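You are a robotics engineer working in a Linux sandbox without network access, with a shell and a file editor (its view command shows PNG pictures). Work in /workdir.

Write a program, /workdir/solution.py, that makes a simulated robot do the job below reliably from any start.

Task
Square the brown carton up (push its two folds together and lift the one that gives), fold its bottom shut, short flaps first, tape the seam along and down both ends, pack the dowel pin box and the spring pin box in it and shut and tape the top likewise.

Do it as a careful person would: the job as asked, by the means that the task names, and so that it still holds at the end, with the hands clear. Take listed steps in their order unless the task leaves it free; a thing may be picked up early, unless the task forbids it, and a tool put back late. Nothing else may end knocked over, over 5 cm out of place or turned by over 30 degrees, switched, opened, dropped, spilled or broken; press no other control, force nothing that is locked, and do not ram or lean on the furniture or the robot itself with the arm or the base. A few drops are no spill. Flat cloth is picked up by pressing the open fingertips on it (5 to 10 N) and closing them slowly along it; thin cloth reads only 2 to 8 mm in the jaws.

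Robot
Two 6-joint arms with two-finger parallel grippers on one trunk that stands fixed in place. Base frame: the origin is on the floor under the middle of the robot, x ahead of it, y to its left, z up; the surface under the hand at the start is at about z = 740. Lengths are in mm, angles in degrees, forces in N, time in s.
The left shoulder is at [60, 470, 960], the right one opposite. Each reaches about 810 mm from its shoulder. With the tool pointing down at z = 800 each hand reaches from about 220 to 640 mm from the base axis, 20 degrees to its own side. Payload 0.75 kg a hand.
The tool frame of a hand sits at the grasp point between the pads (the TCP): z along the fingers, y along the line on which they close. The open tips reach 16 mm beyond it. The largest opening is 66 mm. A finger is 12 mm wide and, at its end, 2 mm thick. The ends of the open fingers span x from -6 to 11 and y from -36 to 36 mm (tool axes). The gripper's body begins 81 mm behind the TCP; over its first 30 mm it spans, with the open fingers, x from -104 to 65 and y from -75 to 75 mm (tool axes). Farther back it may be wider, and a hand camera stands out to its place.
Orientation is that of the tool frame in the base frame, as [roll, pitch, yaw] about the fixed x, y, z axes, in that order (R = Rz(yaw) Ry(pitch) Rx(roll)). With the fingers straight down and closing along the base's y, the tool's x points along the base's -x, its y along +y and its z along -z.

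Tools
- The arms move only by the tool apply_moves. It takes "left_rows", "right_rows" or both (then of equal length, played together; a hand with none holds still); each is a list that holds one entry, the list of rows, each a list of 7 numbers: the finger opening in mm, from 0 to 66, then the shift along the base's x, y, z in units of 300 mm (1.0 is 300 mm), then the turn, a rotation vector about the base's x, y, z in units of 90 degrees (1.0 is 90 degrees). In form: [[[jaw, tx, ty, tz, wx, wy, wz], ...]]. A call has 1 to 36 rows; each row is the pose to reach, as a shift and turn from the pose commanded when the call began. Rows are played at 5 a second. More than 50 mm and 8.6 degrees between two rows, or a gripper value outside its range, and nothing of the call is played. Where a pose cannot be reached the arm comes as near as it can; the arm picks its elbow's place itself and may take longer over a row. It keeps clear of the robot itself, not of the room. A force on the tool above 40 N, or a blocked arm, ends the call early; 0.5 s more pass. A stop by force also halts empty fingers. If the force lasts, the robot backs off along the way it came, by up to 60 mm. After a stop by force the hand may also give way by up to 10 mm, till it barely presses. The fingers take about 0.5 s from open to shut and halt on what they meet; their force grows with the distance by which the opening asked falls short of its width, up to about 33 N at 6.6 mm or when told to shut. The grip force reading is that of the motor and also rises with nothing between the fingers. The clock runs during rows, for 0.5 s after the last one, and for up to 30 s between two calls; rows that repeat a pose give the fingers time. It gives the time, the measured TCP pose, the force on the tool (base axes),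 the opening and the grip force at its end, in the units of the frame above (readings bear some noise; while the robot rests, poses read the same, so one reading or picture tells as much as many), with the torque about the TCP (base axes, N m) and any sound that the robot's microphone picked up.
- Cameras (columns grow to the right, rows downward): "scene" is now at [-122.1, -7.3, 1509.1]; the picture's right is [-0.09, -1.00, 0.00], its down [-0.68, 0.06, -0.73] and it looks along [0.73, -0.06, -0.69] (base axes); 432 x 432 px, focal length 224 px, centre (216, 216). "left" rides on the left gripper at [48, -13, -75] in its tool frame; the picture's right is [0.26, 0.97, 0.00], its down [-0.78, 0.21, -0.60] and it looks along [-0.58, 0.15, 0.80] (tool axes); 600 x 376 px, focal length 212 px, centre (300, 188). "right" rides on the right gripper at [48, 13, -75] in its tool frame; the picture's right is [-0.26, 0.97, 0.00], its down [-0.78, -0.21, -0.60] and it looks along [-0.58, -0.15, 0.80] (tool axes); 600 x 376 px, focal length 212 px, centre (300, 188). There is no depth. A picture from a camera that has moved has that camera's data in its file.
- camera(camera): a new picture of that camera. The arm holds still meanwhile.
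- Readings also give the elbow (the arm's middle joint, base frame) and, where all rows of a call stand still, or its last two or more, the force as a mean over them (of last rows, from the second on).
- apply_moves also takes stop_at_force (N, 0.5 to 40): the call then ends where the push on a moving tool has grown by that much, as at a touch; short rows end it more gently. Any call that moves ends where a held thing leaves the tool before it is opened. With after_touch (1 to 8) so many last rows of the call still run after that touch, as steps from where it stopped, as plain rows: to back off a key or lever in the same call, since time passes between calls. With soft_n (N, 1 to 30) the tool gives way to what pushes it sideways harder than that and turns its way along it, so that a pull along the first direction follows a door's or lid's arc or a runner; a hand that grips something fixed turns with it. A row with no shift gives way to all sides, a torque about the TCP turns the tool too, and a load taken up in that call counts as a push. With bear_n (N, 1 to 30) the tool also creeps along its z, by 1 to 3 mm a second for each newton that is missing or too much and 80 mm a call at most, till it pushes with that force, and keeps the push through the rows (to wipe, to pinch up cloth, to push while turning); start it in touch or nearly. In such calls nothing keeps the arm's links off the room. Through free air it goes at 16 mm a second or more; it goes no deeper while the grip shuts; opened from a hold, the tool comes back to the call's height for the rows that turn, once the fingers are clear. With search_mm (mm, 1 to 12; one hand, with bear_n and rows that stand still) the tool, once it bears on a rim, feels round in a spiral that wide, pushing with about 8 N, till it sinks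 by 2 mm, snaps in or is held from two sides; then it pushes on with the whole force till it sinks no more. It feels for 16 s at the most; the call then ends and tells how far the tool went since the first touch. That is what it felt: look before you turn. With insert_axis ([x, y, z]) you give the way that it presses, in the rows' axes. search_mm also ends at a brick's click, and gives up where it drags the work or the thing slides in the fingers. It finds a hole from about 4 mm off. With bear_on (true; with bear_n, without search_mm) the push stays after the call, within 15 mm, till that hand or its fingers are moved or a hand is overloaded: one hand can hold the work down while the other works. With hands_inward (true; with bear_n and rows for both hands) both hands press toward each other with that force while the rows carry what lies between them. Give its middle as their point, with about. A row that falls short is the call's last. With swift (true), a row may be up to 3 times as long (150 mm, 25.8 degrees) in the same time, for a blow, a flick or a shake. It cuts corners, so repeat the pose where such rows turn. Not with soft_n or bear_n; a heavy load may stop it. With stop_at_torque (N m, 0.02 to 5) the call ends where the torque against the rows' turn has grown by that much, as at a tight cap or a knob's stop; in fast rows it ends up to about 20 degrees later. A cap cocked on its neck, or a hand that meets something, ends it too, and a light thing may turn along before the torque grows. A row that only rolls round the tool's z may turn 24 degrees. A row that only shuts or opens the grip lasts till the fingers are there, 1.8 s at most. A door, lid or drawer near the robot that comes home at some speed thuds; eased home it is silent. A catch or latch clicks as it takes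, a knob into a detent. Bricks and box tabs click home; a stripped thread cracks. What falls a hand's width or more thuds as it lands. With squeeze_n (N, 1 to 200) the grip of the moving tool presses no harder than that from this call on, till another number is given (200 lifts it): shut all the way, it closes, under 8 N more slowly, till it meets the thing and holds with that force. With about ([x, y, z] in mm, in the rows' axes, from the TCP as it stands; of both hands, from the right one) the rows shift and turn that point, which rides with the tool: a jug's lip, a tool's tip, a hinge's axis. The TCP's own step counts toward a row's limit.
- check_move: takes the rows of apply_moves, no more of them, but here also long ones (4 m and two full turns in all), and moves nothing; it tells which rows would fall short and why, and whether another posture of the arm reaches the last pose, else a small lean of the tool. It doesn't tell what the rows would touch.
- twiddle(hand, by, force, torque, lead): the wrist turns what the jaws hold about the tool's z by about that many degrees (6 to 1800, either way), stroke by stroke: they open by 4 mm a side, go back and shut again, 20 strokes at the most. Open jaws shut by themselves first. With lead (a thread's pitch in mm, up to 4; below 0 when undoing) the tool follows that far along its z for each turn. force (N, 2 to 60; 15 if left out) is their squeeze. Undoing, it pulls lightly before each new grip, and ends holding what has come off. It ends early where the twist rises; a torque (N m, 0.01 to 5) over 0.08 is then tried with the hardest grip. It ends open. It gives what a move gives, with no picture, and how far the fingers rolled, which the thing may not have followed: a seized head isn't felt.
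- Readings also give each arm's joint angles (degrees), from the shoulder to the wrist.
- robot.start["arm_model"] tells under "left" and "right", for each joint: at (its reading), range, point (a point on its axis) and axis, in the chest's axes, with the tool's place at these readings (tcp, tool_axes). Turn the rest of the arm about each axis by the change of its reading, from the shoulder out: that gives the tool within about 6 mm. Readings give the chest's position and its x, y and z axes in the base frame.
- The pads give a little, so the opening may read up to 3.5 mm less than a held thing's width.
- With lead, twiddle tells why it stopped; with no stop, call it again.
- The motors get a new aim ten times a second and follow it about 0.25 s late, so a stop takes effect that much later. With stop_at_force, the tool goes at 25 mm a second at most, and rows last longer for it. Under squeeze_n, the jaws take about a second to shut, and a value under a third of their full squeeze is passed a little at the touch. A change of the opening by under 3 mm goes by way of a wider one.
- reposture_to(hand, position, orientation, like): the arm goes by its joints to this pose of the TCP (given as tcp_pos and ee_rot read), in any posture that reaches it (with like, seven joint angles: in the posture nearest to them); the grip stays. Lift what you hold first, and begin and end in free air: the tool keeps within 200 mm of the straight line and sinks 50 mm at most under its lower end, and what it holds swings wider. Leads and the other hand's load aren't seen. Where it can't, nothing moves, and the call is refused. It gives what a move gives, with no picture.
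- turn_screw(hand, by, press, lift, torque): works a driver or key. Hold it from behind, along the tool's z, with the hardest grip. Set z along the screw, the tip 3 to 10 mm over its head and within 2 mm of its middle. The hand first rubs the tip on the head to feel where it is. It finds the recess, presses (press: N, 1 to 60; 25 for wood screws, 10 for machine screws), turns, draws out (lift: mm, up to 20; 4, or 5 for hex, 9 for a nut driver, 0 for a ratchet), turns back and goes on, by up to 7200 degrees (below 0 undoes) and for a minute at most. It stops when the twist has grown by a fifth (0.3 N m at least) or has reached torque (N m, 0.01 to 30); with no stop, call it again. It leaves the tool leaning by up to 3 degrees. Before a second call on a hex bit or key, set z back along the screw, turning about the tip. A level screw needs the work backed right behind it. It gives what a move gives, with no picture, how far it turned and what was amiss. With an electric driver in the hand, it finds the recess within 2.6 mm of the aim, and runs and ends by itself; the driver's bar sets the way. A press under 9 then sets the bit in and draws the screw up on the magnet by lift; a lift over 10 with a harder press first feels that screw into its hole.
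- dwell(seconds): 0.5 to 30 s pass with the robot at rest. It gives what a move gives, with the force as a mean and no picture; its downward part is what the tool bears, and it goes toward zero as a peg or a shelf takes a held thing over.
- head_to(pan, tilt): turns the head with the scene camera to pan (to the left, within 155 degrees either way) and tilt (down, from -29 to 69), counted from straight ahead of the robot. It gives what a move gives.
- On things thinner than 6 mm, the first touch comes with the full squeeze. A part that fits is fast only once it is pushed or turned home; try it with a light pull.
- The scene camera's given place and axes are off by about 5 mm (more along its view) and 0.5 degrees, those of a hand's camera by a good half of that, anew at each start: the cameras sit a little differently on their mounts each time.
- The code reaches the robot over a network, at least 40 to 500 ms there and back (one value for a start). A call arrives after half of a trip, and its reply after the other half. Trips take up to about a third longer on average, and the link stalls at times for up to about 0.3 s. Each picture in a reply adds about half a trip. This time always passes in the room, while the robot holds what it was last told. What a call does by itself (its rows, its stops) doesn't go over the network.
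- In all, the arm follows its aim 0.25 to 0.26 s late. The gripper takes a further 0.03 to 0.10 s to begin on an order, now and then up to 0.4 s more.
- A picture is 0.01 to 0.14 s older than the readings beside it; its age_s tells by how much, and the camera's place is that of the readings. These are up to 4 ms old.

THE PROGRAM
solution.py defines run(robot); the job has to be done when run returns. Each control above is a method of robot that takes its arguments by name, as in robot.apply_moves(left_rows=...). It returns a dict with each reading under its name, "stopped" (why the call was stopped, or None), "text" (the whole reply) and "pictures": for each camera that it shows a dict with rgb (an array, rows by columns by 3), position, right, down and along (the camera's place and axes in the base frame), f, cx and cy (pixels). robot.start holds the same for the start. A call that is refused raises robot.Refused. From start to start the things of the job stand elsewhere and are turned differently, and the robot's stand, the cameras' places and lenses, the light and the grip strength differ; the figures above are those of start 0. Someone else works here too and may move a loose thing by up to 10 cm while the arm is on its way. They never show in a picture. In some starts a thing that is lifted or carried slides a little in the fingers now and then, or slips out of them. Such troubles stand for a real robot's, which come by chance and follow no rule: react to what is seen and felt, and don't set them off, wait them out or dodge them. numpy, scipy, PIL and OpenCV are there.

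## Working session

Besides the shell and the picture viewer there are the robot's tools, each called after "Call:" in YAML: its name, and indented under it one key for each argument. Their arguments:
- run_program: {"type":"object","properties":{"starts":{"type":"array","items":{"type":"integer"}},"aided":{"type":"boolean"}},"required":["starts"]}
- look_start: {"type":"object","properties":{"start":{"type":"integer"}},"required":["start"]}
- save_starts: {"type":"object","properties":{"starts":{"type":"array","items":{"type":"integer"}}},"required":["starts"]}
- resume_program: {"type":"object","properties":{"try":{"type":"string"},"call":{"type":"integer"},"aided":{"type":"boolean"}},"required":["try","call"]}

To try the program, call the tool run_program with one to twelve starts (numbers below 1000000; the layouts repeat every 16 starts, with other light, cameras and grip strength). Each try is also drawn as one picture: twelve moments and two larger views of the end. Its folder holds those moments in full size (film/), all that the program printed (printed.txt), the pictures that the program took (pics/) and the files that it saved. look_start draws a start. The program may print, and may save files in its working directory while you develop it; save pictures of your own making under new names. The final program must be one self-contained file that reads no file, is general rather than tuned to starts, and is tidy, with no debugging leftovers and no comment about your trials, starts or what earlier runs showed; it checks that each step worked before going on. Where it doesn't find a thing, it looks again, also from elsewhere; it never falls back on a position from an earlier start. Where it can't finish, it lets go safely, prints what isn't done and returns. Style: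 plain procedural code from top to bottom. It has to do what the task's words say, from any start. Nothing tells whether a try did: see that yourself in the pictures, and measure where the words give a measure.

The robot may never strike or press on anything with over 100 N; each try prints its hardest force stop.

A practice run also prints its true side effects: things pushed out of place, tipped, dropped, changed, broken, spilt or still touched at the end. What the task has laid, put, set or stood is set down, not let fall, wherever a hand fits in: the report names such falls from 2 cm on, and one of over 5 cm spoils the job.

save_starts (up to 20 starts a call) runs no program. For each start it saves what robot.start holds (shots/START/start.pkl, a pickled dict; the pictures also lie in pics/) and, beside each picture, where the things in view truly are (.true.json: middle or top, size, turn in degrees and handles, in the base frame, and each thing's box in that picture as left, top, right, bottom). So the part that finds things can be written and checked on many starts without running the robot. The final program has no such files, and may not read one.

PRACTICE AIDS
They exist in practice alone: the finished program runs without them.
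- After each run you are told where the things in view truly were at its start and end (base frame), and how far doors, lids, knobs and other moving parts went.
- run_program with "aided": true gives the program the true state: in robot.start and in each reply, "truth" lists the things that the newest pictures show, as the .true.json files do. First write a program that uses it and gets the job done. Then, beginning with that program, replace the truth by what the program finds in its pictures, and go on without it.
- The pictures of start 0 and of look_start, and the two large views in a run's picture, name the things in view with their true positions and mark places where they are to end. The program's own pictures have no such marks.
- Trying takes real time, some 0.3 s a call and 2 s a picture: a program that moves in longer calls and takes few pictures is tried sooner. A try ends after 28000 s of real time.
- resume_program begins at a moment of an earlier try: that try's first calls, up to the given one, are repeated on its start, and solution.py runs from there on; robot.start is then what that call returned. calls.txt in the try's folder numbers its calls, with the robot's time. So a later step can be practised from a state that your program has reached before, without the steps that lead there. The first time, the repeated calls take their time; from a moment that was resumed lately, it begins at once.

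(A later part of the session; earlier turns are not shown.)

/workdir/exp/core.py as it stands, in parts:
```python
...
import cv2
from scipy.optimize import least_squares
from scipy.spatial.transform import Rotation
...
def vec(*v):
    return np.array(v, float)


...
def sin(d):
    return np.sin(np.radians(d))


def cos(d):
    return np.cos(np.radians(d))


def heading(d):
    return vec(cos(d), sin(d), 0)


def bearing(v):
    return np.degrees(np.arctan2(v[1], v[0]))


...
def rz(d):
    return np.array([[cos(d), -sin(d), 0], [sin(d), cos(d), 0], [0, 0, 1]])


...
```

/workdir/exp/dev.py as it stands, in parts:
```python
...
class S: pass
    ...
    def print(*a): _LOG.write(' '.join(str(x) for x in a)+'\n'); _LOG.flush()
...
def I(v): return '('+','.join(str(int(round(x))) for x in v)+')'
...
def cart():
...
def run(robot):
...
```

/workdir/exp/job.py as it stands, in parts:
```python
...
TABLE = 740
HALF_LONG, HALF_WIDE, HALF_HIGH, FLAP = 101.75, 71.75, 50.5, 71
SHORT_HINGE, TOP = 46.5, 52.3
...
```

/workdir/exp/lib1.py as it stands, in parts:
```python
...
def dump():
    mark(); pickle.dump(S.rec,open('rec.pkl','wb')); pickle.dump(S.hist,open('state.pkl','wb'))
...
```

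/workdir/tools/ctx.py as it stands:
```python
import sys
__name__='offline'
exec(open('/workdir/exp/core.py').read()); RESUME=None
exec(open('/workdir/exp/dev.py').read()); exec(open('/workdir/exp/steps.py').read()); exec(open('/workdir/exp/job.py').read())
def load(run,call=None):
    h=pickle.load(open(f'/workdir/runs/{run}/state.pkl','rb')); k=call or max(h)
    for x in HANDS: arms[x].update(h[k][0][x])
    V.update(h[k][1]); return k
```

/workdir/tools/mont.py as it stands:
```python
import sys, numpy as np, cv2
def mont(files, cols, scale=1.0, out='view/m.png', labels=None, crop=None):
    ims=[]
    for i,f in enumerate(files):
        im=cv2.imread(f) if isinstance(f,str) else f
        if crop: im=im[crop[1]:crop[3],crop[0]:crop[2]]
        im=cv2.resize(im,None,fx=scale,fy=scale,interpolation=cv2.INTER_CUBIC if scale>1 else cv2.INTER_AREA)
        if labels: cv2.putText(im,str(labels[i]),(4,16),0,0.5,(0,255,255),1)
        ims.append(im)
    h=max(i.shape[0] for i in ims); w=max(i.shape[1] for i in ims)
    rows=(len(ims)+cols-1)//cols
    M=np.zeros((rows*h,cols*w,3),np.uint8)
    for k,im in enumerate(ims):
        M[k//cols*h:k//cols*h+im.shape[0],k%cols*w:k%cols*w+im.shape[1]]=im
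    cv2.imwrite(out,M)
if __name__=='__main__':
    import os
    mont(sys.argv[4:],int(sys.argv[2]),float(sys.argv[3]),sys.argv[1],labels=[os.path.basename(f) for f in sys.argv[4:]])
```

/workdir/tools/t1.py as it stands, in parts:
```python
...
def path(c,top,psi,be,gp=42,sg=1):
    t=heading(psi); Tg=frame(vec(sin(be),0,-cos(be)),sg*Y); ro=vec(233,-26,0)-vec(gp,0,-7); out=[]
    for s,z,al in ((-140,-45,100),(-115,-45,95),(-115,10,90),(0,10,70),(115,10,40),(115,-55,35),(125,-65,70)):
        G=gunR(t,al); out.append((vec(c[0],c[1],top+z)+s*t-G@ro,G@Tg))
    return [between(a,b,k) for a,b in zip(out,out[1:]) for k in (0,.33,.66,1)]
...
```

```bash
cd /workdir
python - <<'E'
import sys; sys.path.insert(0,'tools')
from mont import mont
mont([f'shots/{k}/pics/000_scene.png' for k in range(100,120)],4,1.4,'view/m.png',labels=list(range(100,120)),crop=(60,150,400,350))
import json
for k in range(100,108):
    d=json.load(open(f'shots/{k}/pics/000_scene.json')); print({a:b for a,b in d.items() if a in('position','f','cx','cy','along')})
E
```

```text
{'position': [-132.0, -10.3, 1494.5], 'along': [0.5881, -0.0805, -0.8048], 'f': 180.0, 'cx': 216.0, 'cy': 216.0}
{'position': [-124.5, -6.4, 1504.7], 'along': [0.6896, -0.0533, -0.7222], 'f': 178.8, 'cx': 216.0, 'cy': 216.0}
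{'position': [-135.6, 0.5, 1489.6], 'along': [0.538, 0.0037, -0.8429], 'f': 183.4, 'cx': 216.0, 'cy': 216.0}
{'position': [-123.2, -0.2, 1506.4], 'along': [0.706, -0.001, -0.7082], 'f': 197.0, 'cx': 216.0, 'cy': 216.0}
{'position': [-138.4, -11.9, 1486.6], 'along': [0.5022, -0.0875, -0.8603], 'f': 205.2, 'cx': 216.0, 'cy': 216.0}
{'position': [-127.1, 4.1, 1500.4], 'along': [0.652, 0.0337, -0.7574], 'f': 198.8, 'cx': 216.0, 'cy': 216.0}
{'position': [-125.0, 6.3, 1503.9], 'along': [0.6823, 0.0527, -0.7291], 'f': 167.7, 'cx': 216.0, 'cy': 216.0}
{'position': [-121.1, 18.8, 1514.3], 'along': [0.7501, 0.1646, -0.6405], 'f': 163.9, 'cx': 216.0, 'cy': 216.0}
```

View /workdir/view/m.png

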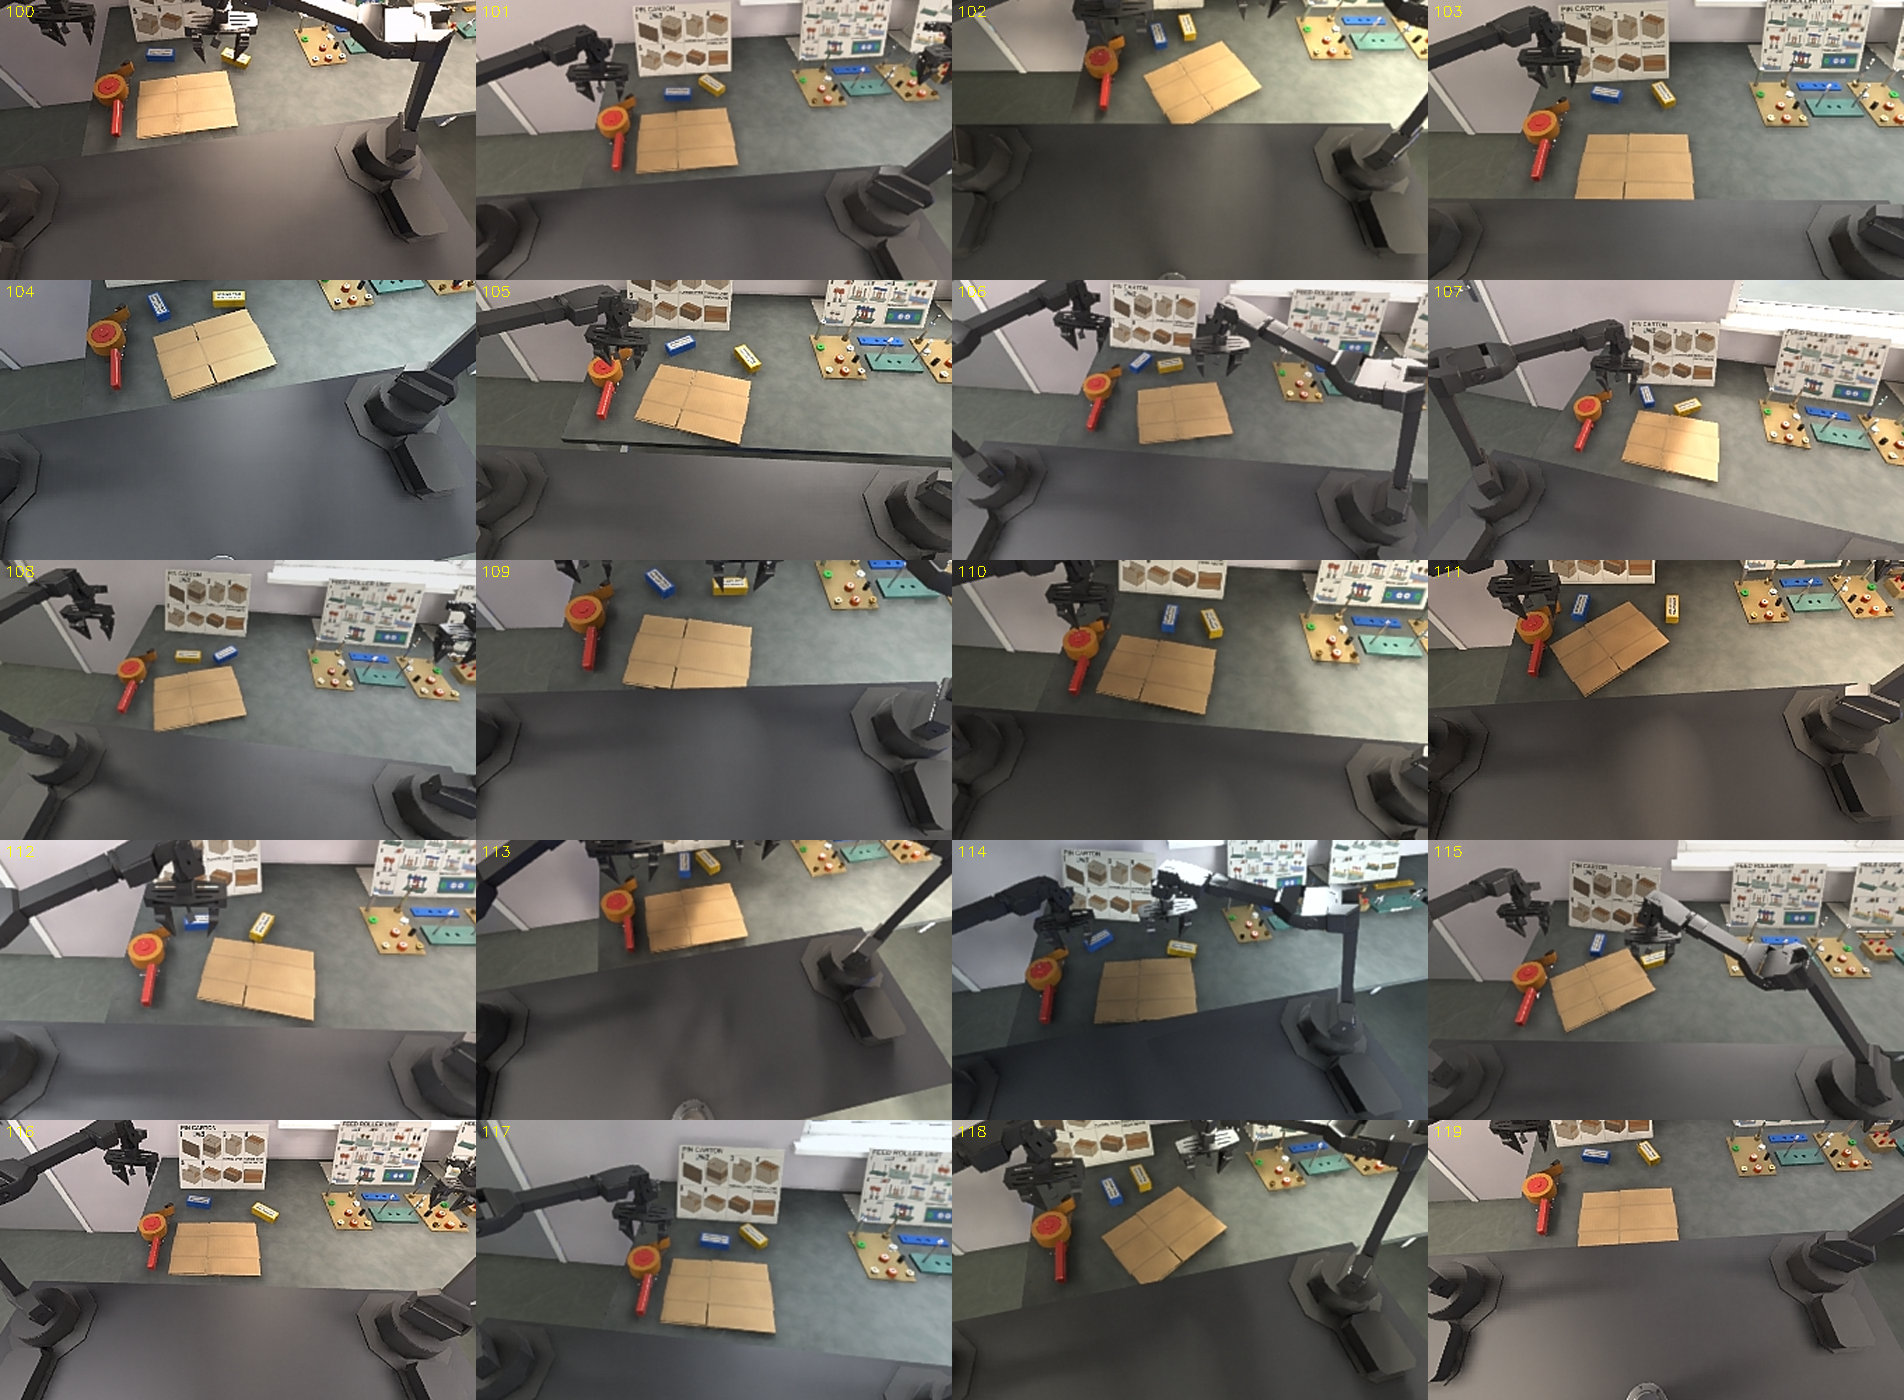

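```bash
cd /workdir; cat > exp/see.py <<'E'

# ---------------------------------------------------------------- seeing

PLATE = np.array([[[173, -700, 835], [0, 1400, 0], [-500, 0, 0]]], float)


def view_of(picture):
    axes = np.array([picture[k] for k in ("right", "down", "along")], float).T
    lens = np.array([[picture["f"], 0, picture["cx"] - 0.5], [0, picture["f"], picture["cy"] - 0.5], [0, 0, 1]])
    return {"eye": vec(*picture["position"]), "matrix": lens @ np.linalg.inv(axes), "rgb": picture["rgb"].astype(np.float32)}


def project(view, points):
    seen = (points - view["eye"]) @ view["matrix"].T
    return seen[..., :2] / seen[..., 2:]


def rays_of(view, pixels):
    return np.concatenate([pixels, np.ones_like(pixels[..., :1])], -1) @ np.linalg.inv(view["matrix"]).T


def at_height(view, pixels, height):
    rays = rays_of(view, pixels)
    return view["eye"] + rays * (height - view["eye"][2]) / rays[..., 2:]


def sample(image, pixels):
    return map_coordinates(image, [pixels[..., 1], pixels[..., 0]], order=1, mode="nearest")


def scatter(low, high, count):
    """Evenly strewn pixel places in a rectangle."""
    return low + (high - low) * (np.arange(count)[:, None] * vec(0.7548776662, 0.5698402910) % 1)


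def facet_seen(view, rays, facets):
    """For each ray, the number (from 1) of the nearest parallelogram that it meets, given by a corner and two edges."""
    spans = (facets - [view["eye"], 0 * X, 0 * X]).transpose(0, 2, 1) + 1e-6 * np.eye(3)
    near, s, t = (np.linalg.inv(spans).transpose(1, 0, 2).reshape(-1, 3).astype(np.float32) @ rays).reshape(3, len(facets), -1)
    near *= (np.minimum(s, t) >= 0) & (np.maximum(s, t) <= near)
    return np.concatenate([np.full_like(near[:1], 1e-9), near]).argmax(0)


def climb(worth, start, spread, rounds=14, crowd=30):
    """The parameters of the highest worth near a start, found by a shrinking crowd of guesses."""
    random = np.random.default_rng(0)
    mean, spread = np.array(start, float), np.array(spread, float)
    shape, weights = np.eye(len(mean)), np.log(crowd // 4 + 1) - np.log(np.arange(1, crowd // 4 + 1))
    weights /= weights.sum()
    for _ in range(rounds):
        moves = random.standard_normal((crowd // 2, len(mean))) @ np.linalg.cholesky(shape).T
        moves = np.r_[moves, -moves]
        best = moves[np.argsort([-worth(mean + spread * m) for m in moves])[:len(weights)]]
        mean = mean + spread * (weights @ best)
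        shape = 0.55 * shape + 0.45 * (best.T * weights) @ best
    return mean


def tan_evidence(view):
    """From -1 to 1, how much each pixel's colour is the carton's rather than the table's."""
    logs = np.log(cv2.GaussianBlur(view["rgb"], (0, 0), 0.5) + 6)
    table = project(view, np.array([[x, y, TABLE] for x in range(290, 660, 20) for y in range(-420, 300, 20)], float))
    warm, red = logs[..., 0] - logs[..., 2], logs[..., 0] - logs[..., 1]
    warm, red = (c - np.percentile(sample(c, table), 30) for c in (warm, red))
    around = np.ones((5, 5), np.uint8)
    high, low = cv2.dilate(warm, around), cv2.erode(warm, around)
    level = np.clip(high - 0.3, 0.2, 0.3) * 0 + np.clip((np.minimum(high, 0.7) + np.maximum(low, 0)) / 2, 0.2, 0.36)
    return np.clip((warm - level) / 0.15, -1, 1), logs[..., 1]


def carton_facets(centre, axes, wall, folds, other_end):
    """Walls and flaps. The third axis points to the end whose flaps (+a, +b, -a, -b side) are folded in by folds."""
    slant = vec(cos(wall), sin(wall), 0)
    facets = []
    for k, (middle, along, half, high) in enumerate(((100 * X, slant, 70, SHORT_HINGE), (70 * slant, -X, 100, HALF_HIGH),
                                                     (-100 * X, -slant, 70, SHORT_HINGE), (-70 * slant, X, 100, HALF_HIGH))):
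        out = vec(along[1], -along[0], 0)
        corner, edge = middle + 3 * out - (half + 3) * along, (2 * half + 6) * along
        facets += [(corner - high * Z, edge, 2 * high * Z),
                   (corner + high * Z + 2 * along, edge - 4 * along, FLAP * (cos(folds[k]) * Z - sin(folds[k]) * out)),
                   (corner - high * Z, edge, FLAP * (-cos(other_end) * Z - sin(other_end) * out))]
    return np.array(facets) @ axes.T + [centre, 0 * X, 0 * X]


def carton_shape(guess, lying, sealed):
    """The facets for x, y, course, wall angle and four folds."""
    a = heading(guess[2])
    height = TABLE + (3.5 + 70 * abs(sin(guess[3])) if lying else 55 if sealed else HALF_HIGH + FLAP)
    c = np.cross(Z, a) if lying else Z
    return carton_facets(vec(guess[0], guess[1], height), np.column_stack([a, np.cross(c, a), c]), guess[3], guess[4:], 90 * sealed)


def carton_worth(view, guess, lying, sealed, margin, count, shading=SHADING):
    """A measure of how well a carton's outline and the shading of its faces match the picture near a guess."""
    facets = carton_shape(guess, lying, sealed)
    corners = project(view, np.r_[facets[:, 0], facets.sum(1), facets[:, 0] + facets[:, 1], facets[:, 0] + facets[:, 2]])
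    low, high = corners.min(0) - margin, corners.max(0) + margin
    pixels = scatter(low, high, count)
    rays = rays_of(view, pixels).T.astype(np.float32)
    tan, light = (sample(image, pixels) for image in view["tan"])
    weight = np.maximum(tan, 0)
    light = weight * (light - np.average(light, weights=weight + 1e-6))
    area = np.prod(high - low) / count / (view["matrix"][0] @ view["matrix"][0]) * 1e5

    def worth(trial):
        seen = facet_seen(view, rays, np.r_[carton_shape(trial, lying, sealed), PLATE]) % 13
        return area * (tan[seen > 0].sum() + shading * (np.bincount(seen, light) ** 2 / (np.bincount(seen, weight) + 5))[1:].sum())

    return worth
E
cat > tools/vdata.py <<'E'
# collect recorded pictures with truth -> /tmp/vdata.pkl
import glob,sys
exec(open('/workdir/tools/ctx.py').read())
_p=print; print=lambda *a:None
out=[]
for d in sorted(glob.glob('/workdir/runs/0[89]*_start*')+glob.glob('/workdir/runs/1*_start*')):
    if not os.path.exists(d+'/rec.pkl') or int(os.path.basename(d)[:3])<int(sys.argv[1]): continue
    rec=pickle.load(open(d+'/rec.pkl','rb'))
    for k,r in enumerate(rec):
        S.truth=r['truth']; e=dict(run=os.path.basename(d),k=k,tag=r['tag'],cam=r['cam'],pic=r['pic'],last=r['last'],truth=r['truth'])
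        try: e['cart']=cart()
        except Exception: e['cart']=None
        out.append(e)
pickle.dump(out,open('/tmp/vdata.pkl','wb'))
import collections
_p(len(out),collections.Counter((e['tag'],e['cam']) for e in out)); _p(sorted({e['run'].split('start')[1] for e in out}))
E
python tools/vdata.py 81; python - <<'E'
import pickle
D=pickle.load(open('/tmp/vdata.pkl','rb'))
e=[e for e in D if e['tag']=='spread'][0]
print(e['pic'].keys(), e['last'].keys()); print(e['cart']); print({k:(v.get('now'),v.get('pivot')) for k,v in e['truth'].items()})
E
```

```text
623 Counter({('wait', 'scene'): 42, ('short', 'scene'): 40, ('tube', 'scene'): 38, ('long', 'scene'): 38, ('slewed', 'scene'): 38, ('gun', 'left'): 38, ('start', 'scene'): 34, ('flat', 'scene'): 34, ('held', 'scene'): 34, ('packed', 'scene'): 32, (None, 'scene'): 31, ('down', 'scene'): 30, ('taped', 'scene'): 30, ('pre', 'left'): 21, ('enter', 'left'): 20, ('back', 'scene'): 19, ('lying', 'scene'): 18, ('up', 'scene'): 18, ('spread', 'scene'): 17, ('pre', 'right'): 12, ('enter', 'right'): 12, ('end', 'left'): 11, ('end', 'right'): 11, ('gun', 'scene'): 3, ('away', 'scene'): 1, ('home', 'scene'): 1})
['1', '10', '12', '15', '3', '5', '6', '7', '8', '9']
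dict_keys(['position', 'right', 'down', 'along', 'f', 'cx', 'cy', 'age_s', 'rgb']) dict_keys(['stopped', 'time_s', 'left_tcp_pos', 'left_ee_rot', 'left_force', 'left_wrist_torque', 'left_opening', 'left_grip_force', 'left_joint angles', 'left_elbow', 'right_tcp_pos', 'right_ee_rot', 'right_force', 'right_wrist_torque', 'right_opening', 'right_grip_force', 'right_joint angles', 'right_elbow', "left joints allow a turn about the tool's z of", "right joints allow a turn about the tool's z of", 'chest position', 'chest axes', 'head pan, tilt'])
(array([346.03698211, -28.7130796 , 792.22894833]), array([[ 2.08686496e-02, -9.99781731e-01, -9.94716389e-04],
       [ 9.99782220e-01,  2.08685311e-02,  1.29333940e-04],
       [-1.08547441e-04, -9.97198785e-04,  9.99999497e-01]]), np.float64(87.5))
{'dowel pin box': (None, None), 'spring pin box': (None, None), 'bronze bush': (None, None), 'feed roller': (None, None), 'short sleeve': (None, None), 'feed unit base': (None, None), 'red tape gun': (None, None), 'kitting board': (None, None), 'toothed pulley': (None, None), 'long pillar': (None, None), 'brown carton': (None, None), 'inside': (None, None), 'right top flap': (-20.0, [344.0, -131.0, 839.0]), 'front top flap': (-20.8, [418.0, -27.0, 843.0]), 'left top flap': (-19.1, [348.0, 73.0, 839.0]), 'right wall': (87.5, [414.0, -127.0, 792.0]), 'back top flap': (-67.6, [274.0, -30.0, 843.0]), 'left wall': (87.5, [278.0, 70.0, 792.0]), 'right bottom flap': (89.8, [344.0, -131.0, 746.0]), 'back wall': (92.5, [274.0, -130.0, 792.0]), 'front bottom flap': (90.1, [418.0, -27.0, 742.0])}
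```

```bash
cd /workdir; sed -i 's/^from scipy.optimize import least_squares/from scipy.ndimage import map_coordinates\nfrom scipy.optimize import least_squares/' exp/core.py
cat > tools/vlib.py <<'E'
import os
os.environ['OMP_NUM_THREADS']=os.environ['OPENBLAS_NUM_THREADS']='1'
exec(open('/workdir/tools/ctx.py').read()); SHADING=3
exec(open('/workdir/exp/see.py').read())
import time,collections
D=pickle.load(open('/tmp/vdata.pkl','rb'))
def true_guess(e):
    p,R,th=e['cart']; lying=abs(R[2,2])<.5; T=e['truth']
    a=R[:,0]*np.sign(R[0,0]+R[1,0]); course=bearing(a)
    c=np.cross(Z,heading(course)) if lying else Z; A=np.column_stack([heading(course),np.cross(c,heading(course)),c])
    d=A.T@R@vec(-cos(th),sin(th),0); d*=np.sign(d[1]); wall=th if lying else bearing(d)
    folds=np.full(4,np.nan); other=[]
    for n,t in T.items():
        if 'flap' in n:
            l=A.T@(vec(*t['pivot'])-p)
            if l[2]>0:
                short=n.split()[0] in('left','right'); folds[(0 if l[0]>0 else 2) if short else (1 if l[1]>0 else 3)]=t['now']
            else: other.append(t['now'])
    sealed=e['tag']=='lying' or (not lying and p[2]<830)
    return np.r_[p[:2],course,wall,folds],lying,sealed
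def draw(view,facets,scale=5,img=None,colour=(0,255,255),box=None):
    im=view['rgb'][:,:,::-1].astype(np.uint8) if img is None else img
    pts=project(view,np.r_[facets[:,0],facets.sum(1)]); c=((pts.min(0)+pts.max(0))/2).astype(int); w,h=box or (48,40)
    x0,y0=max(c[0]-w,0),max(c[1]-h,0); im=cv2.resize(im[y0:y0+2*h,x0:x0+2*w],None,fx=scale,fy=scale,interpolation=cv2.INTER_CUBIC)
    yy,xx=np.mgrid[:im.shape[0],:im.shape[1]]; px=np.stack([(xx+.5)/scale-.5+x0,(yy+.5)/scale-.5+y0],-1).reshape(-1,2)
    L=facet_seen(view,rays_of(view,px).T.astype(np.float32),np.r_[facets,PLATE]).reshape(im.shape[:2])
    E=np.zeros(L.shape,bool); E[1:]|=L[1:]!=L[:-1]; E[:,1:]|=L[:,1:]!=L[:,:-1]; E&=((xx+yy)//2%2==0)
    im[E]=colour; return im
def sheet(ims,cols,labels=None,out='/workdir/view/a.png'):
    import sys; sys.path.insert(0,'/workdir/tools'); from mont import mont; mont(ims,cols,1,out,labels)
E
cat > tools/v1.py <<'E'
exec(open('/workdir/tools/vlib.py').read())
ims=[];L=[]
for run,tags in(('086_start15',('start','tube','down','short','long','spread')),('086_start6',('start','tube','down','short','slewed','up')),('086_start10',('start','tube','down','short','slewed','packed'))):
  for t in tags:
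    E=[e for e in D if e['run']==run and e['tag']==t]
    if not E: continue
    e=E[0]; v=view_of(e['pic']); g,ly,se=true_guess(e); g=np.nan_to_num(g,nan=90*(t in('long','slewed')))
    ev=tan_evidence(v)[0]; F=carton_shape(g,ly,se)
    ims+=[np.vstack([draw(v,F,3),draw(v,F,3,cv2.cvtColor((ev*127+128).astype(np.uint8),cv2.COLOR_GRAY2BGR),(0,0,255))])]; L.append(run[9:]+t)
sheet(ims,6,L)
E
python tools/v1.py
```

```text
(no output)
```

View /workdir/view/a.png

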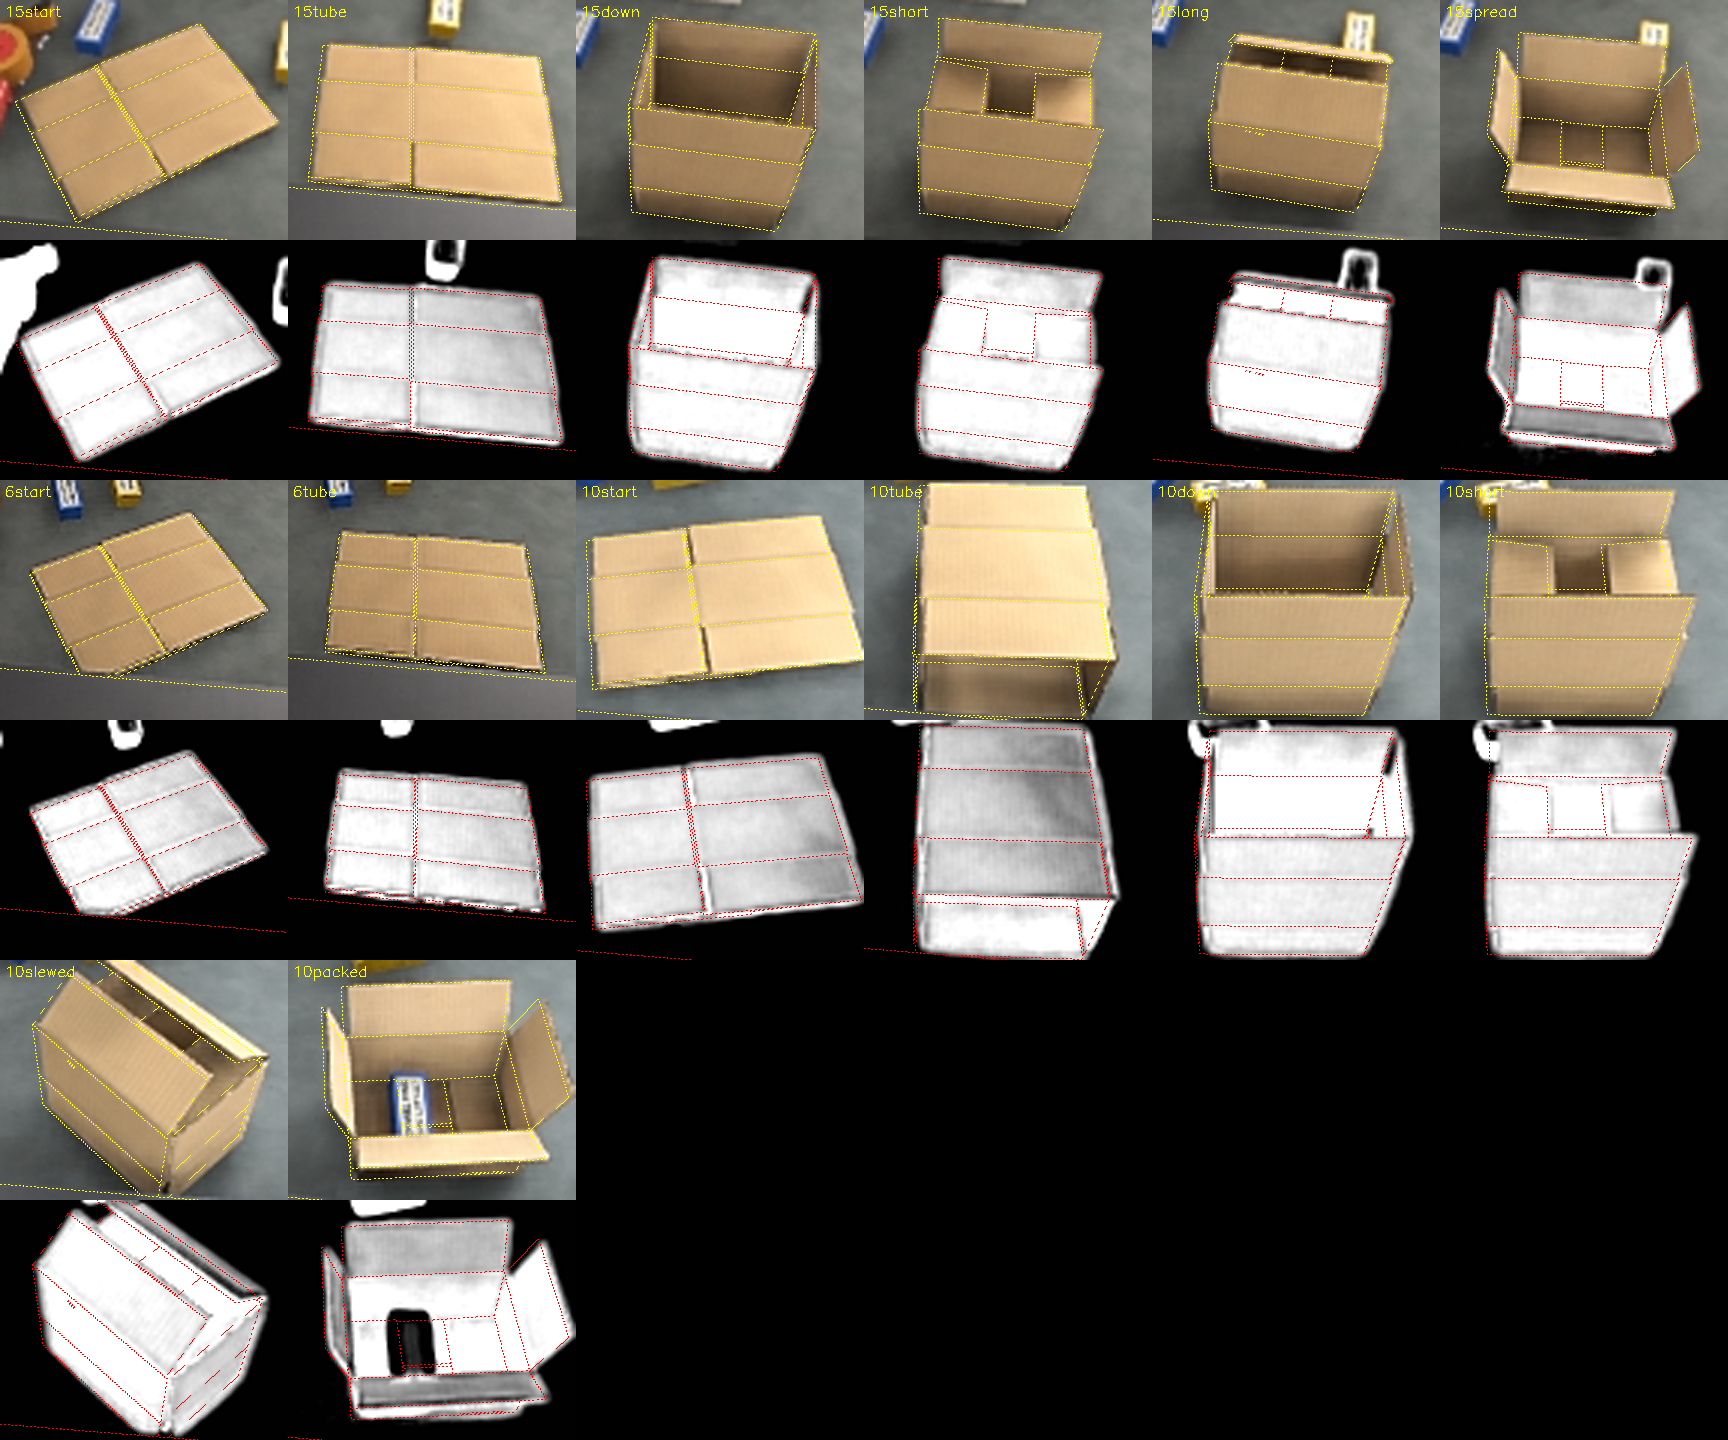

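```bash
cd /workdir; cat > tools/v2.py <<'E'
exec(open('/workdir/tools/vlib.py').read())
from multiprocessing import Pool
NOM={'start':(2,[0]*4),'flat':(2,[0]*4),'tube':(90,[0]*4),'down':(90,[0]*4),'short':(90,[90,0,90,0]),'long':(90,[90,48,90,48]),'slewed':(90,[90,48,90,48]),'taped':(90,[90]*4),'back':(90,[90]*4),'lying':(90,[0]*4),'up':(90,[0]*4),'spread':(90,[-20,-65,-20,-20]),'packed':(90,[-20,-65,-20,-20])}
SH=float(sys.argv[1]); 
def one(i):
    e=D[i]; v=view_of(e['pic']); v['tan']=tan_evidence(v); g,ly,se=true_guess(e); rs=np.random.default_rng(i)
    w,f=NOM[e['tag']]
    if e['tag']=='tube' and g[3]<45: w=2
    if e['tag'] in('short','long') and se: f=[f[0],f[1]-65*(e['tag']=='short'),f[2],f[3]-20*(e['tag']=='short')]
    s=np.r_[g[:3]+rs.normal(0,[10,10,5]),w,f]; t=time.time()
    fs=0.1 if ly else 1
    prior=lambda p:(((p[3:]-s[3:])/np.r_[6,[25*fs]*4])**2).sum()*3
    W=carton_worth(v,s,ly,se,12,2500,SH); p=climb(lambda p:W(p)-prior(p),s,np.r_[12,12,6,3,[12*fs]*4],10,24)
    W=carton_worth(v,p,ly,se,4,6000,SH); p=climb(lambda p:W(p)-prior(p),p,np.r_[3,3,1.5,1.5,[5*fs]*4],10,24)
    return i,p-g,time.time()-t,p
idx=[i for i,e in enumerate(D) if e['tag'] in NOM and e['cart'] is not None and e['run'][:3] in sys.argv[2].split(',')]
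R=Pool(2).map(one,idx); pickle.dump(R,open('/tmp/v2.pkl','wb'))
print('time',np.mean([r[2] for r in R]))
st_=lambda i:D[i]['run'].split('start')[1]
off={s:np.median([r[1][:3] for r in R if st_(r[0])==s],0) for s in {st_(r[0]) for r in R}}
print({s:I(o) for s,o in off.items()})
for t in NOM:
    E=np.array([r[1]-np.r_[off[st_(r[0])],[0]*5] for r in R if D[r[0]]['tag']==t])
    if len(E): print(f'{t:7}',len(E),'med',np.nanmedian(E,0),'sd',1.5*np.nanmedian(np.abs(E-np.nanmedian(E,0)),0),'max',I(np.nan_to_num(np.nanmax(np.abs(E),0))))
E
python tools/v2.py 3 084,085,086 2>&1 | grep -v -i warn
```

```text
Traceback (most recent call last):
  File "/workdir/tools/v2.py", line 17, in <module>
    R=Pool(2).map(one,idx); pickle.dump(R,open('/tmp/v2.pkl','wb'))
_pickle.PicklingError: Can't pickle <function one at 0x7fc4d4493740>: import of module 'offline' failed
```

```bash
cd /workdir; echo "__name__='__main__'" >> tools/vlib.py; time python tools/v2.py 3 084,085,086 2>&1 | grep -v -i warn
```

```text
  if len(E): print(f'{t:7}',len(E),'med',np.nanmedian(E,0),'sd',1.5*np.nanmedian(np.abs(E-np.nanmedian(E,0)),0),'max',I(np.nan_to_num(np.nanmax(np.abs(E),0))))
time 0.4274652597436494
{'7': '(-4,1,0)', '15': '(-1,-2,-1)', '1': '(-14,1,0)', '8': '(2,-10,0)', '6': '(-1,2,-1)', '10': '(-2,-7,0)', '9': '(3,3,1)', '12': '(0,-1,0)'}
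start   18 med [ 0.1 -0.7 -1.2  4.1  0.  -0.9  nan -1.8] sd [2.8 1.3 1.2 1.4 0.6 1.  nan 0.7] max (9,3,3,6,1,2,0,3)
flat    18 med [-3.2  0.5 -0.7  3.2  0.3  2.8  nan -2.6] sd [0.9 0.7 1.5 1.1 0.  0.  nan 1.1] max (6,3,2,11,0,3,0,4)
tube    21 med [ 1.4  1.   0.  -2.6  0.2 -0.8 -0.2 -1. ] sd [1.8 0.8 0.5 1.8 1.9 1.1 0.7 1.8] max (21,5,1,8,4,2,1,3)
down    16 med [-0.7  0.3  0.1 -0.2  0.1  4.4 -1.  -5.8] sd [1.8 0.4 0.7 0.6 2.7 0.7 0.8 4.7] max (4,3,2,2,23,7,2,10)
short   20 med [-1.5 -0.2 -0.2 -0.8 -0.1  4.8 -6.3 -8.4] sd [ 2.   0.6  0.4  0.6 10.2  2.   6.4  4.7] max (20,2,2,3,16,26,41,41)
long    19 med [-0.6 -0.2  0.2 -0.1  2.9  4.7  8.9 14.8] sd [3.3 0.7 0.7 1.2 8.7 4.4 7.4 4.7] max (14,3,1,4,30,19,26,20)
slewed  21 med [ 1.2 -0.9  0.5  0.4 -1.9  1.4  7.   1.2] sd [3.1 1.2 0.5 0.8 5.4 4.1 9.8 2.9] max (6,18,3,18,23,13,24,22)
taped   17 med [  0.4  -0.8   0.4   0.6  -6.  -14.  -15.6  -6.5] sd [ 1.1  1.1  0.5  1.4 17.8  5.6  9.6  5.9] max (6,3,2,3,27,23,27,17)
back    11 med [ -0.7   2.7  -0.    1.1 -14.6   3.    7.5   5.9] sd [ 1.8  1.1  1.2  1.3 19.2  6.4  0.   4.5] max (3,6,2,3,29,25,8,26)
lying   10 med [ 0.6  1.6 -0.   2.4 -0.7 -4.4 -0.8 -0.8] sd [1.3 0.6 0.3 1.5 0.8 0.  0.8 1.3] max (3,2,1,5,2,4,2,2)
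up      10 med [ 0.2 -0.   0.4 -1.2  2.3  3.   0.1 -2.4] sd [3.1 0.7 0.7 0.9 4.6 2.6 1.1 3.6] max (9,2,1,3,13,15,2,11)
spread  10 med [ 2.1 -1.4 -0.  -0.5 -3.5 -0.2  2.6 -4.4] sd [2.7 0.8 1.4 2.  1.2 2.1 2.4 9.4] max (20,4,6,7,33,34,5,27)
packed  18 med [ 1.  -0.4  0.  -1.4 -1.5 -0.1  0.9 -8.8] sd [3.4 1.2 1.  1.6 1.9 1.7 2.4 9.1] max (21,3,3,4,30,39,6,56)
real	0m51.802s
user	1m26.203s
sys	0m5.526s
```

```bash
cd /workdir; python - <<'E'
import re
s=open('exp/see.py').read()
a=s.index('def scatter('); b=s.index('def facet_seen(')
s=s[:a]+'''def mesh(points, margin, spacing):
    """A slanting grid of pixel places that covers these ones."""
    slant = rz(14)[:2, :2]
    low, high = (points @ slant).min(0) - margin, (points @ slant).max(0) + margin
    return np.stack(np.meshgrid(*[np.arange(a, b, spacing) for a, b in zip(low, high)]), -1) @ slant.T


'''+s[b:]
a=s.index('def carton_worth(')
s=s[:a]+'''def carton_worth(view, guess, lying, sealed, margin, spacing, shading, edging):
    """A measure of how well a carton's outline, edges and the shading of its faces match the picture near a guess."""
    facets = carton_shape(guess, lying, sealed)
    corners = project(view, np.r_[facets[:, 0], facets.sum(1), facets[:, 0] + facets[:, 1], facets[:, 0] + facets[:, 2]])
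    pixels = mesh(corners, margin, spacing)
    rays = rays_of(view, pixels).reshape(-1, 3).T.astype(np.float32)
    tan, light = (sample(image, pixels) for image in view["tan"])
    sharp = np.log(view["rgb"].mean(2) + 10)
    slope = np.hypot(*np.gradient(sharp))
    scale = sample(cv2.GaussianBlur(cv2.dilate(slope, np.ones((3, 3), np.uint8)), (0, 0), 1), pixels) + 0.06
    contrast = [(np.abs(np.diff(sample(sharp, pixels), axis=k)) / np.delete(scale, 0, k) - BASE * spacing) for k in (0, 1)]
    weight = np.maximum(tan, 0).ravel()
    light = weight * (light.ravel() - np.average(light.ravel(), weights=weight + 1e-6))

    def worth(trial):
        seen = facet_seen(view, rays, np.r_[carton_shape(trial, lying, sealed), PLATE]) % 13
        grid = seen.reshape(tan.shape)
        total = tan[grid > 0].sum() * spacing ** 2
        if shading:
            total += shading * spacing ** 2 * (np.bincount(seen, light) ** 2 / (np.bincount(seen, weight) + 5))[1:].sum()
        if edging:
            total += edging * sum(c[np.diff(grid, axis=k) != 0].sum() for k, c in enumerate(contrast))
        return total

    return worth
'''
open('exp/see.py','w').write(s)
s=open('tools/v2.py').read()
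s=s.replace("SH=float(sys.argv[1]); ","SH,SH2,ED,BASE,N=eval(sys.argv[1])")
s=s.replace("12,2500,SH); p=climb(lambda p:W(p)-prior(p),s,np.r_[12,12,6,3,[12*fs]*4],10,24)","12,1.8,SH,0); p=climb(lambda p:W(p)-prior(p),s,np.r_[12,12,6,3,[12*fs]*4],N,32)")
s=s.replace("4,6000,SH); p=climb(lambda p:W(p)-prior(p),p,np.r_[3,3,1.5,1.5,[5*fs]*4],10,24)","3,.9,SH2,ED); p=climb(lambda p:W(p)-prior(p),p,np.r_[4,3,1.5,1.5,[6*fs]*4],N,32)")
s=s.replace("'sd',1.5*np.nanmedian(np.abs(E-np.nanmedian(E,0)),0),","").replace("np.nanmedian(E,0),'max'","I(np.nan_to_num(np.nanmedian(E,0))),'rms',np.sqrt(np.nanmean(E**2,0))[:4],'max'")
s=s.replace("from multi","import warnings; warnings.simplefilter('ignore')\nfrom multi")
open('tools/v2.py','w').write(s)
E
python tools/v2.py 3,3,0,0,16 085,086; python tools/v2.py 3,1,2,0.15,16 085,086
```

```text
time 0.8818761817479538
{'10': '(-2,-7,0)', '7': '(-5,1,0)', '12': '(0,-1,0)', '8': '(2,-10,0)', '6': '(-1,2,-1)', '15': '(-1,-3,0)'}
start   12 med (0,-1,-1,4,0,-1,0,-1) rms [4.3 1.8 1.2 4.1] max (10,3,2,6,1,1,0,2)
flat    12 med (-3,0,-1,3,0,0,0,-2) rms [2.9 0.6 1.  5.1] max (5,1,2,11,0,0,0,4)
tube    15 med (1,1,0,-3,0,0,0,-1) rms [6.3 2.3 0.6 4.4] max (23,5,2,10,1,1,1,3)
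down    10 med (-1,0,0,0,-1,4,0,-7) rms [1.7 0.9 0.4 0.6] max (3,2,1,1,3,5,2,9)
short   10 med (-2,0,0,-1,-3,5,-5,-8) rms [5.2 0.9 0.5 1.2] max (15,2,1,2,25,36,26,26)
long    10 med (0,0,0,0,-5,5,1,7) rms [5.1 1.2 0.6 1.2] max (14,3,1,3,18,19,51,17)
slewed  11 med (2,-1,0,1,-1,1,8,1) rms [2.5 1.  0.9 1.3] max (4,2,2,4,7,9,25,24)
taped   8 med (0,-1,0,0,-9,-16,-15,-6) rms [1.9 1.6 0.6 1. ] max (4,3,1,1,29,22,24,17)
back    5 med (-1,3,0,0,1,5,-22,6) rms [1.5 3.1 0.9 1.3] max (3,4,1,2,3,6,22,25)
lying   5 med (0,1,0,1,-1,0,0,-1) rms [0.9 1.2 0.4 1.8] max (2,2,1,3,1,0,1,2)
up      5 med (1,1,0,0,0,2,0,0) rms [3.5 0.8 0.5 0.5] max (6,1,1,1,13,11,1,7)
spread  5 med (3,0,0,-1,-2,-2,0,-4) rms [10.   1.2  0.5  1.5] max (20,2,1,2,5,34,3,21)
packed  10 med (2,0,0,-1,-1,-1,0,-5) rms [6.9 1.  0.6 1.5] max (20,2,1,2,9,39,3,22)
time 0.8975270602662685
{'8': '(5,-11,0)', '15': '(1,-4,0)', '10': '(0,-8,0)', '7': '(-2,-1,0)', '12': '(5,-3,0)', '6': '(2,0,-1)'}
start   12 med (2,0,-1,1,0,-2,0,-1) rms [3.  0.7 0.9 1.6] max (6,1,1,2,2,2,0,2)
flat    12 med (-4,0,-1,3,0,0,0,-2) rms [5.4 1.2 1.4 5.7] max (11,2,2,12,0,0,0,3)
tube    15 med (-1,1,0,-1,0,-2,0,-1) rms [2.1 2.  0.9 2.4] max (4,4,2,4,1,2,1,3)
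down    10 med (2,0,0,0,-1,1,0,0) rms [1.5 0.5 0.3 0.6] max (2,1,1,1,2,3,3,3)
short   10 med (0,0,0,-1,-2,0,1,-1) rms [3.8 0.4 0.5 1. ] max (11,1,1,2,24,36,8,49)
long    10 med (1,0,0,1,-5,4,-4,2) rms [6.7 1.  0.3 0.9] max (20,2,1,2,11,27,29,10)
slewed  11 med (0,0,0,0,1,4,1,1) rms [1.4 0.5 0.4 0.6] max (3,1,1,1,10,16,26,28)
taped   8 med (0,0,0,1,-7,-9,-5,-1) rms [1.  0.4 0.3 1.1] max (2,1,1,2,9,18,12,14)
back    5 med (2,1,0,0,-6,4,-7,11) rms [1.8 0.9 0.7 1.4] max (3,1,1,3,18,6,7,23)
lying   5 med (1,0,0,3,-2,0,1,2) rms [1.7 0.8 0.4 4.1] max (3,1,1,6,4,0,1,4)
up      5 med (0,0,-1,0,0,2,1,0) rms [1.4 0.6 0.8 0.6] max (3,1,1,1,1,2,2,3)
spread  5 med (0,0,0,-1,0,-1,2,-1) rms [9.1 0.4 0.7 1.5] max (19,1,1,3,2,35,4,22)
packed  10 med (0,0,0,-1,0,-1,2,0) rms [5.1 0.5 0.6 1.4] max (16,1,2,2,2,39,4,19)
```

```bash
cd /workdir; cat > tools/v3.py <<'E'
exec(open('/workdir/tools/vlib.py').read())
R=pickle.load(open('/tmp/v2.pkl','rb')); st_=lambda i:D[i]['run'].split('start')[1]
off={s:np.median([r[1][:3] for r in R if st_(r[0])==s],0) for s in {st_(r[0]) for r in R}}
R.sort(key=lambda r:-np.abs((r[1][:3]-off[st_(r[0])])*[1,1,2]).max())
ims=[];L=[]
for i,err,t,p in R[:int(sys.argv[1])]:
    e=D[i]; g,ly,se=true_guess(e); v=view_of(e['pic']); ims.append(draw(v,carton_shape(p,ly,se),4)); L.append(e['run']+e['tag']); print(L[-1],I(np.nan_to_num(g,nan=-1)),I(p))
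sheet(ims,4,L)
E
python tools/v3.py 8
```

```text
086_start12long (335,-24,91,93,93,46,95,50) (320,-27,90,91,84,73,89,60)
086_start8spread (252,1,91,92,-16,-11,-23,-22) (277,-8,91,92,-16,-46,-21,0)
086_start8packed (276,4,92,92,-16,-10,-23,-22) (296,-6,91,94,-17,-49,-22,-3)
086_start8short (279,4,91,92,100,-10,94,-22) (295,-6,91,93,76,-46,95,-7)
085_start12flat (349,-116,92,2,-1,-1,-1,0) (343,-121,92,-10,4,3,3,0)
086_start12flat (349,-116,92,2,-1,-1,-1,0) (344,-121,92,-10,2,1,1,0)
086_start12spread (340,-38,90,93,-17,-61,-18,-19) (337,-42,91,90,-15,-57,-14,-28)
086_start7start (316,30,89,2,0,-1,-1,-1) (321,29,90,0,0,0,0,0)
```

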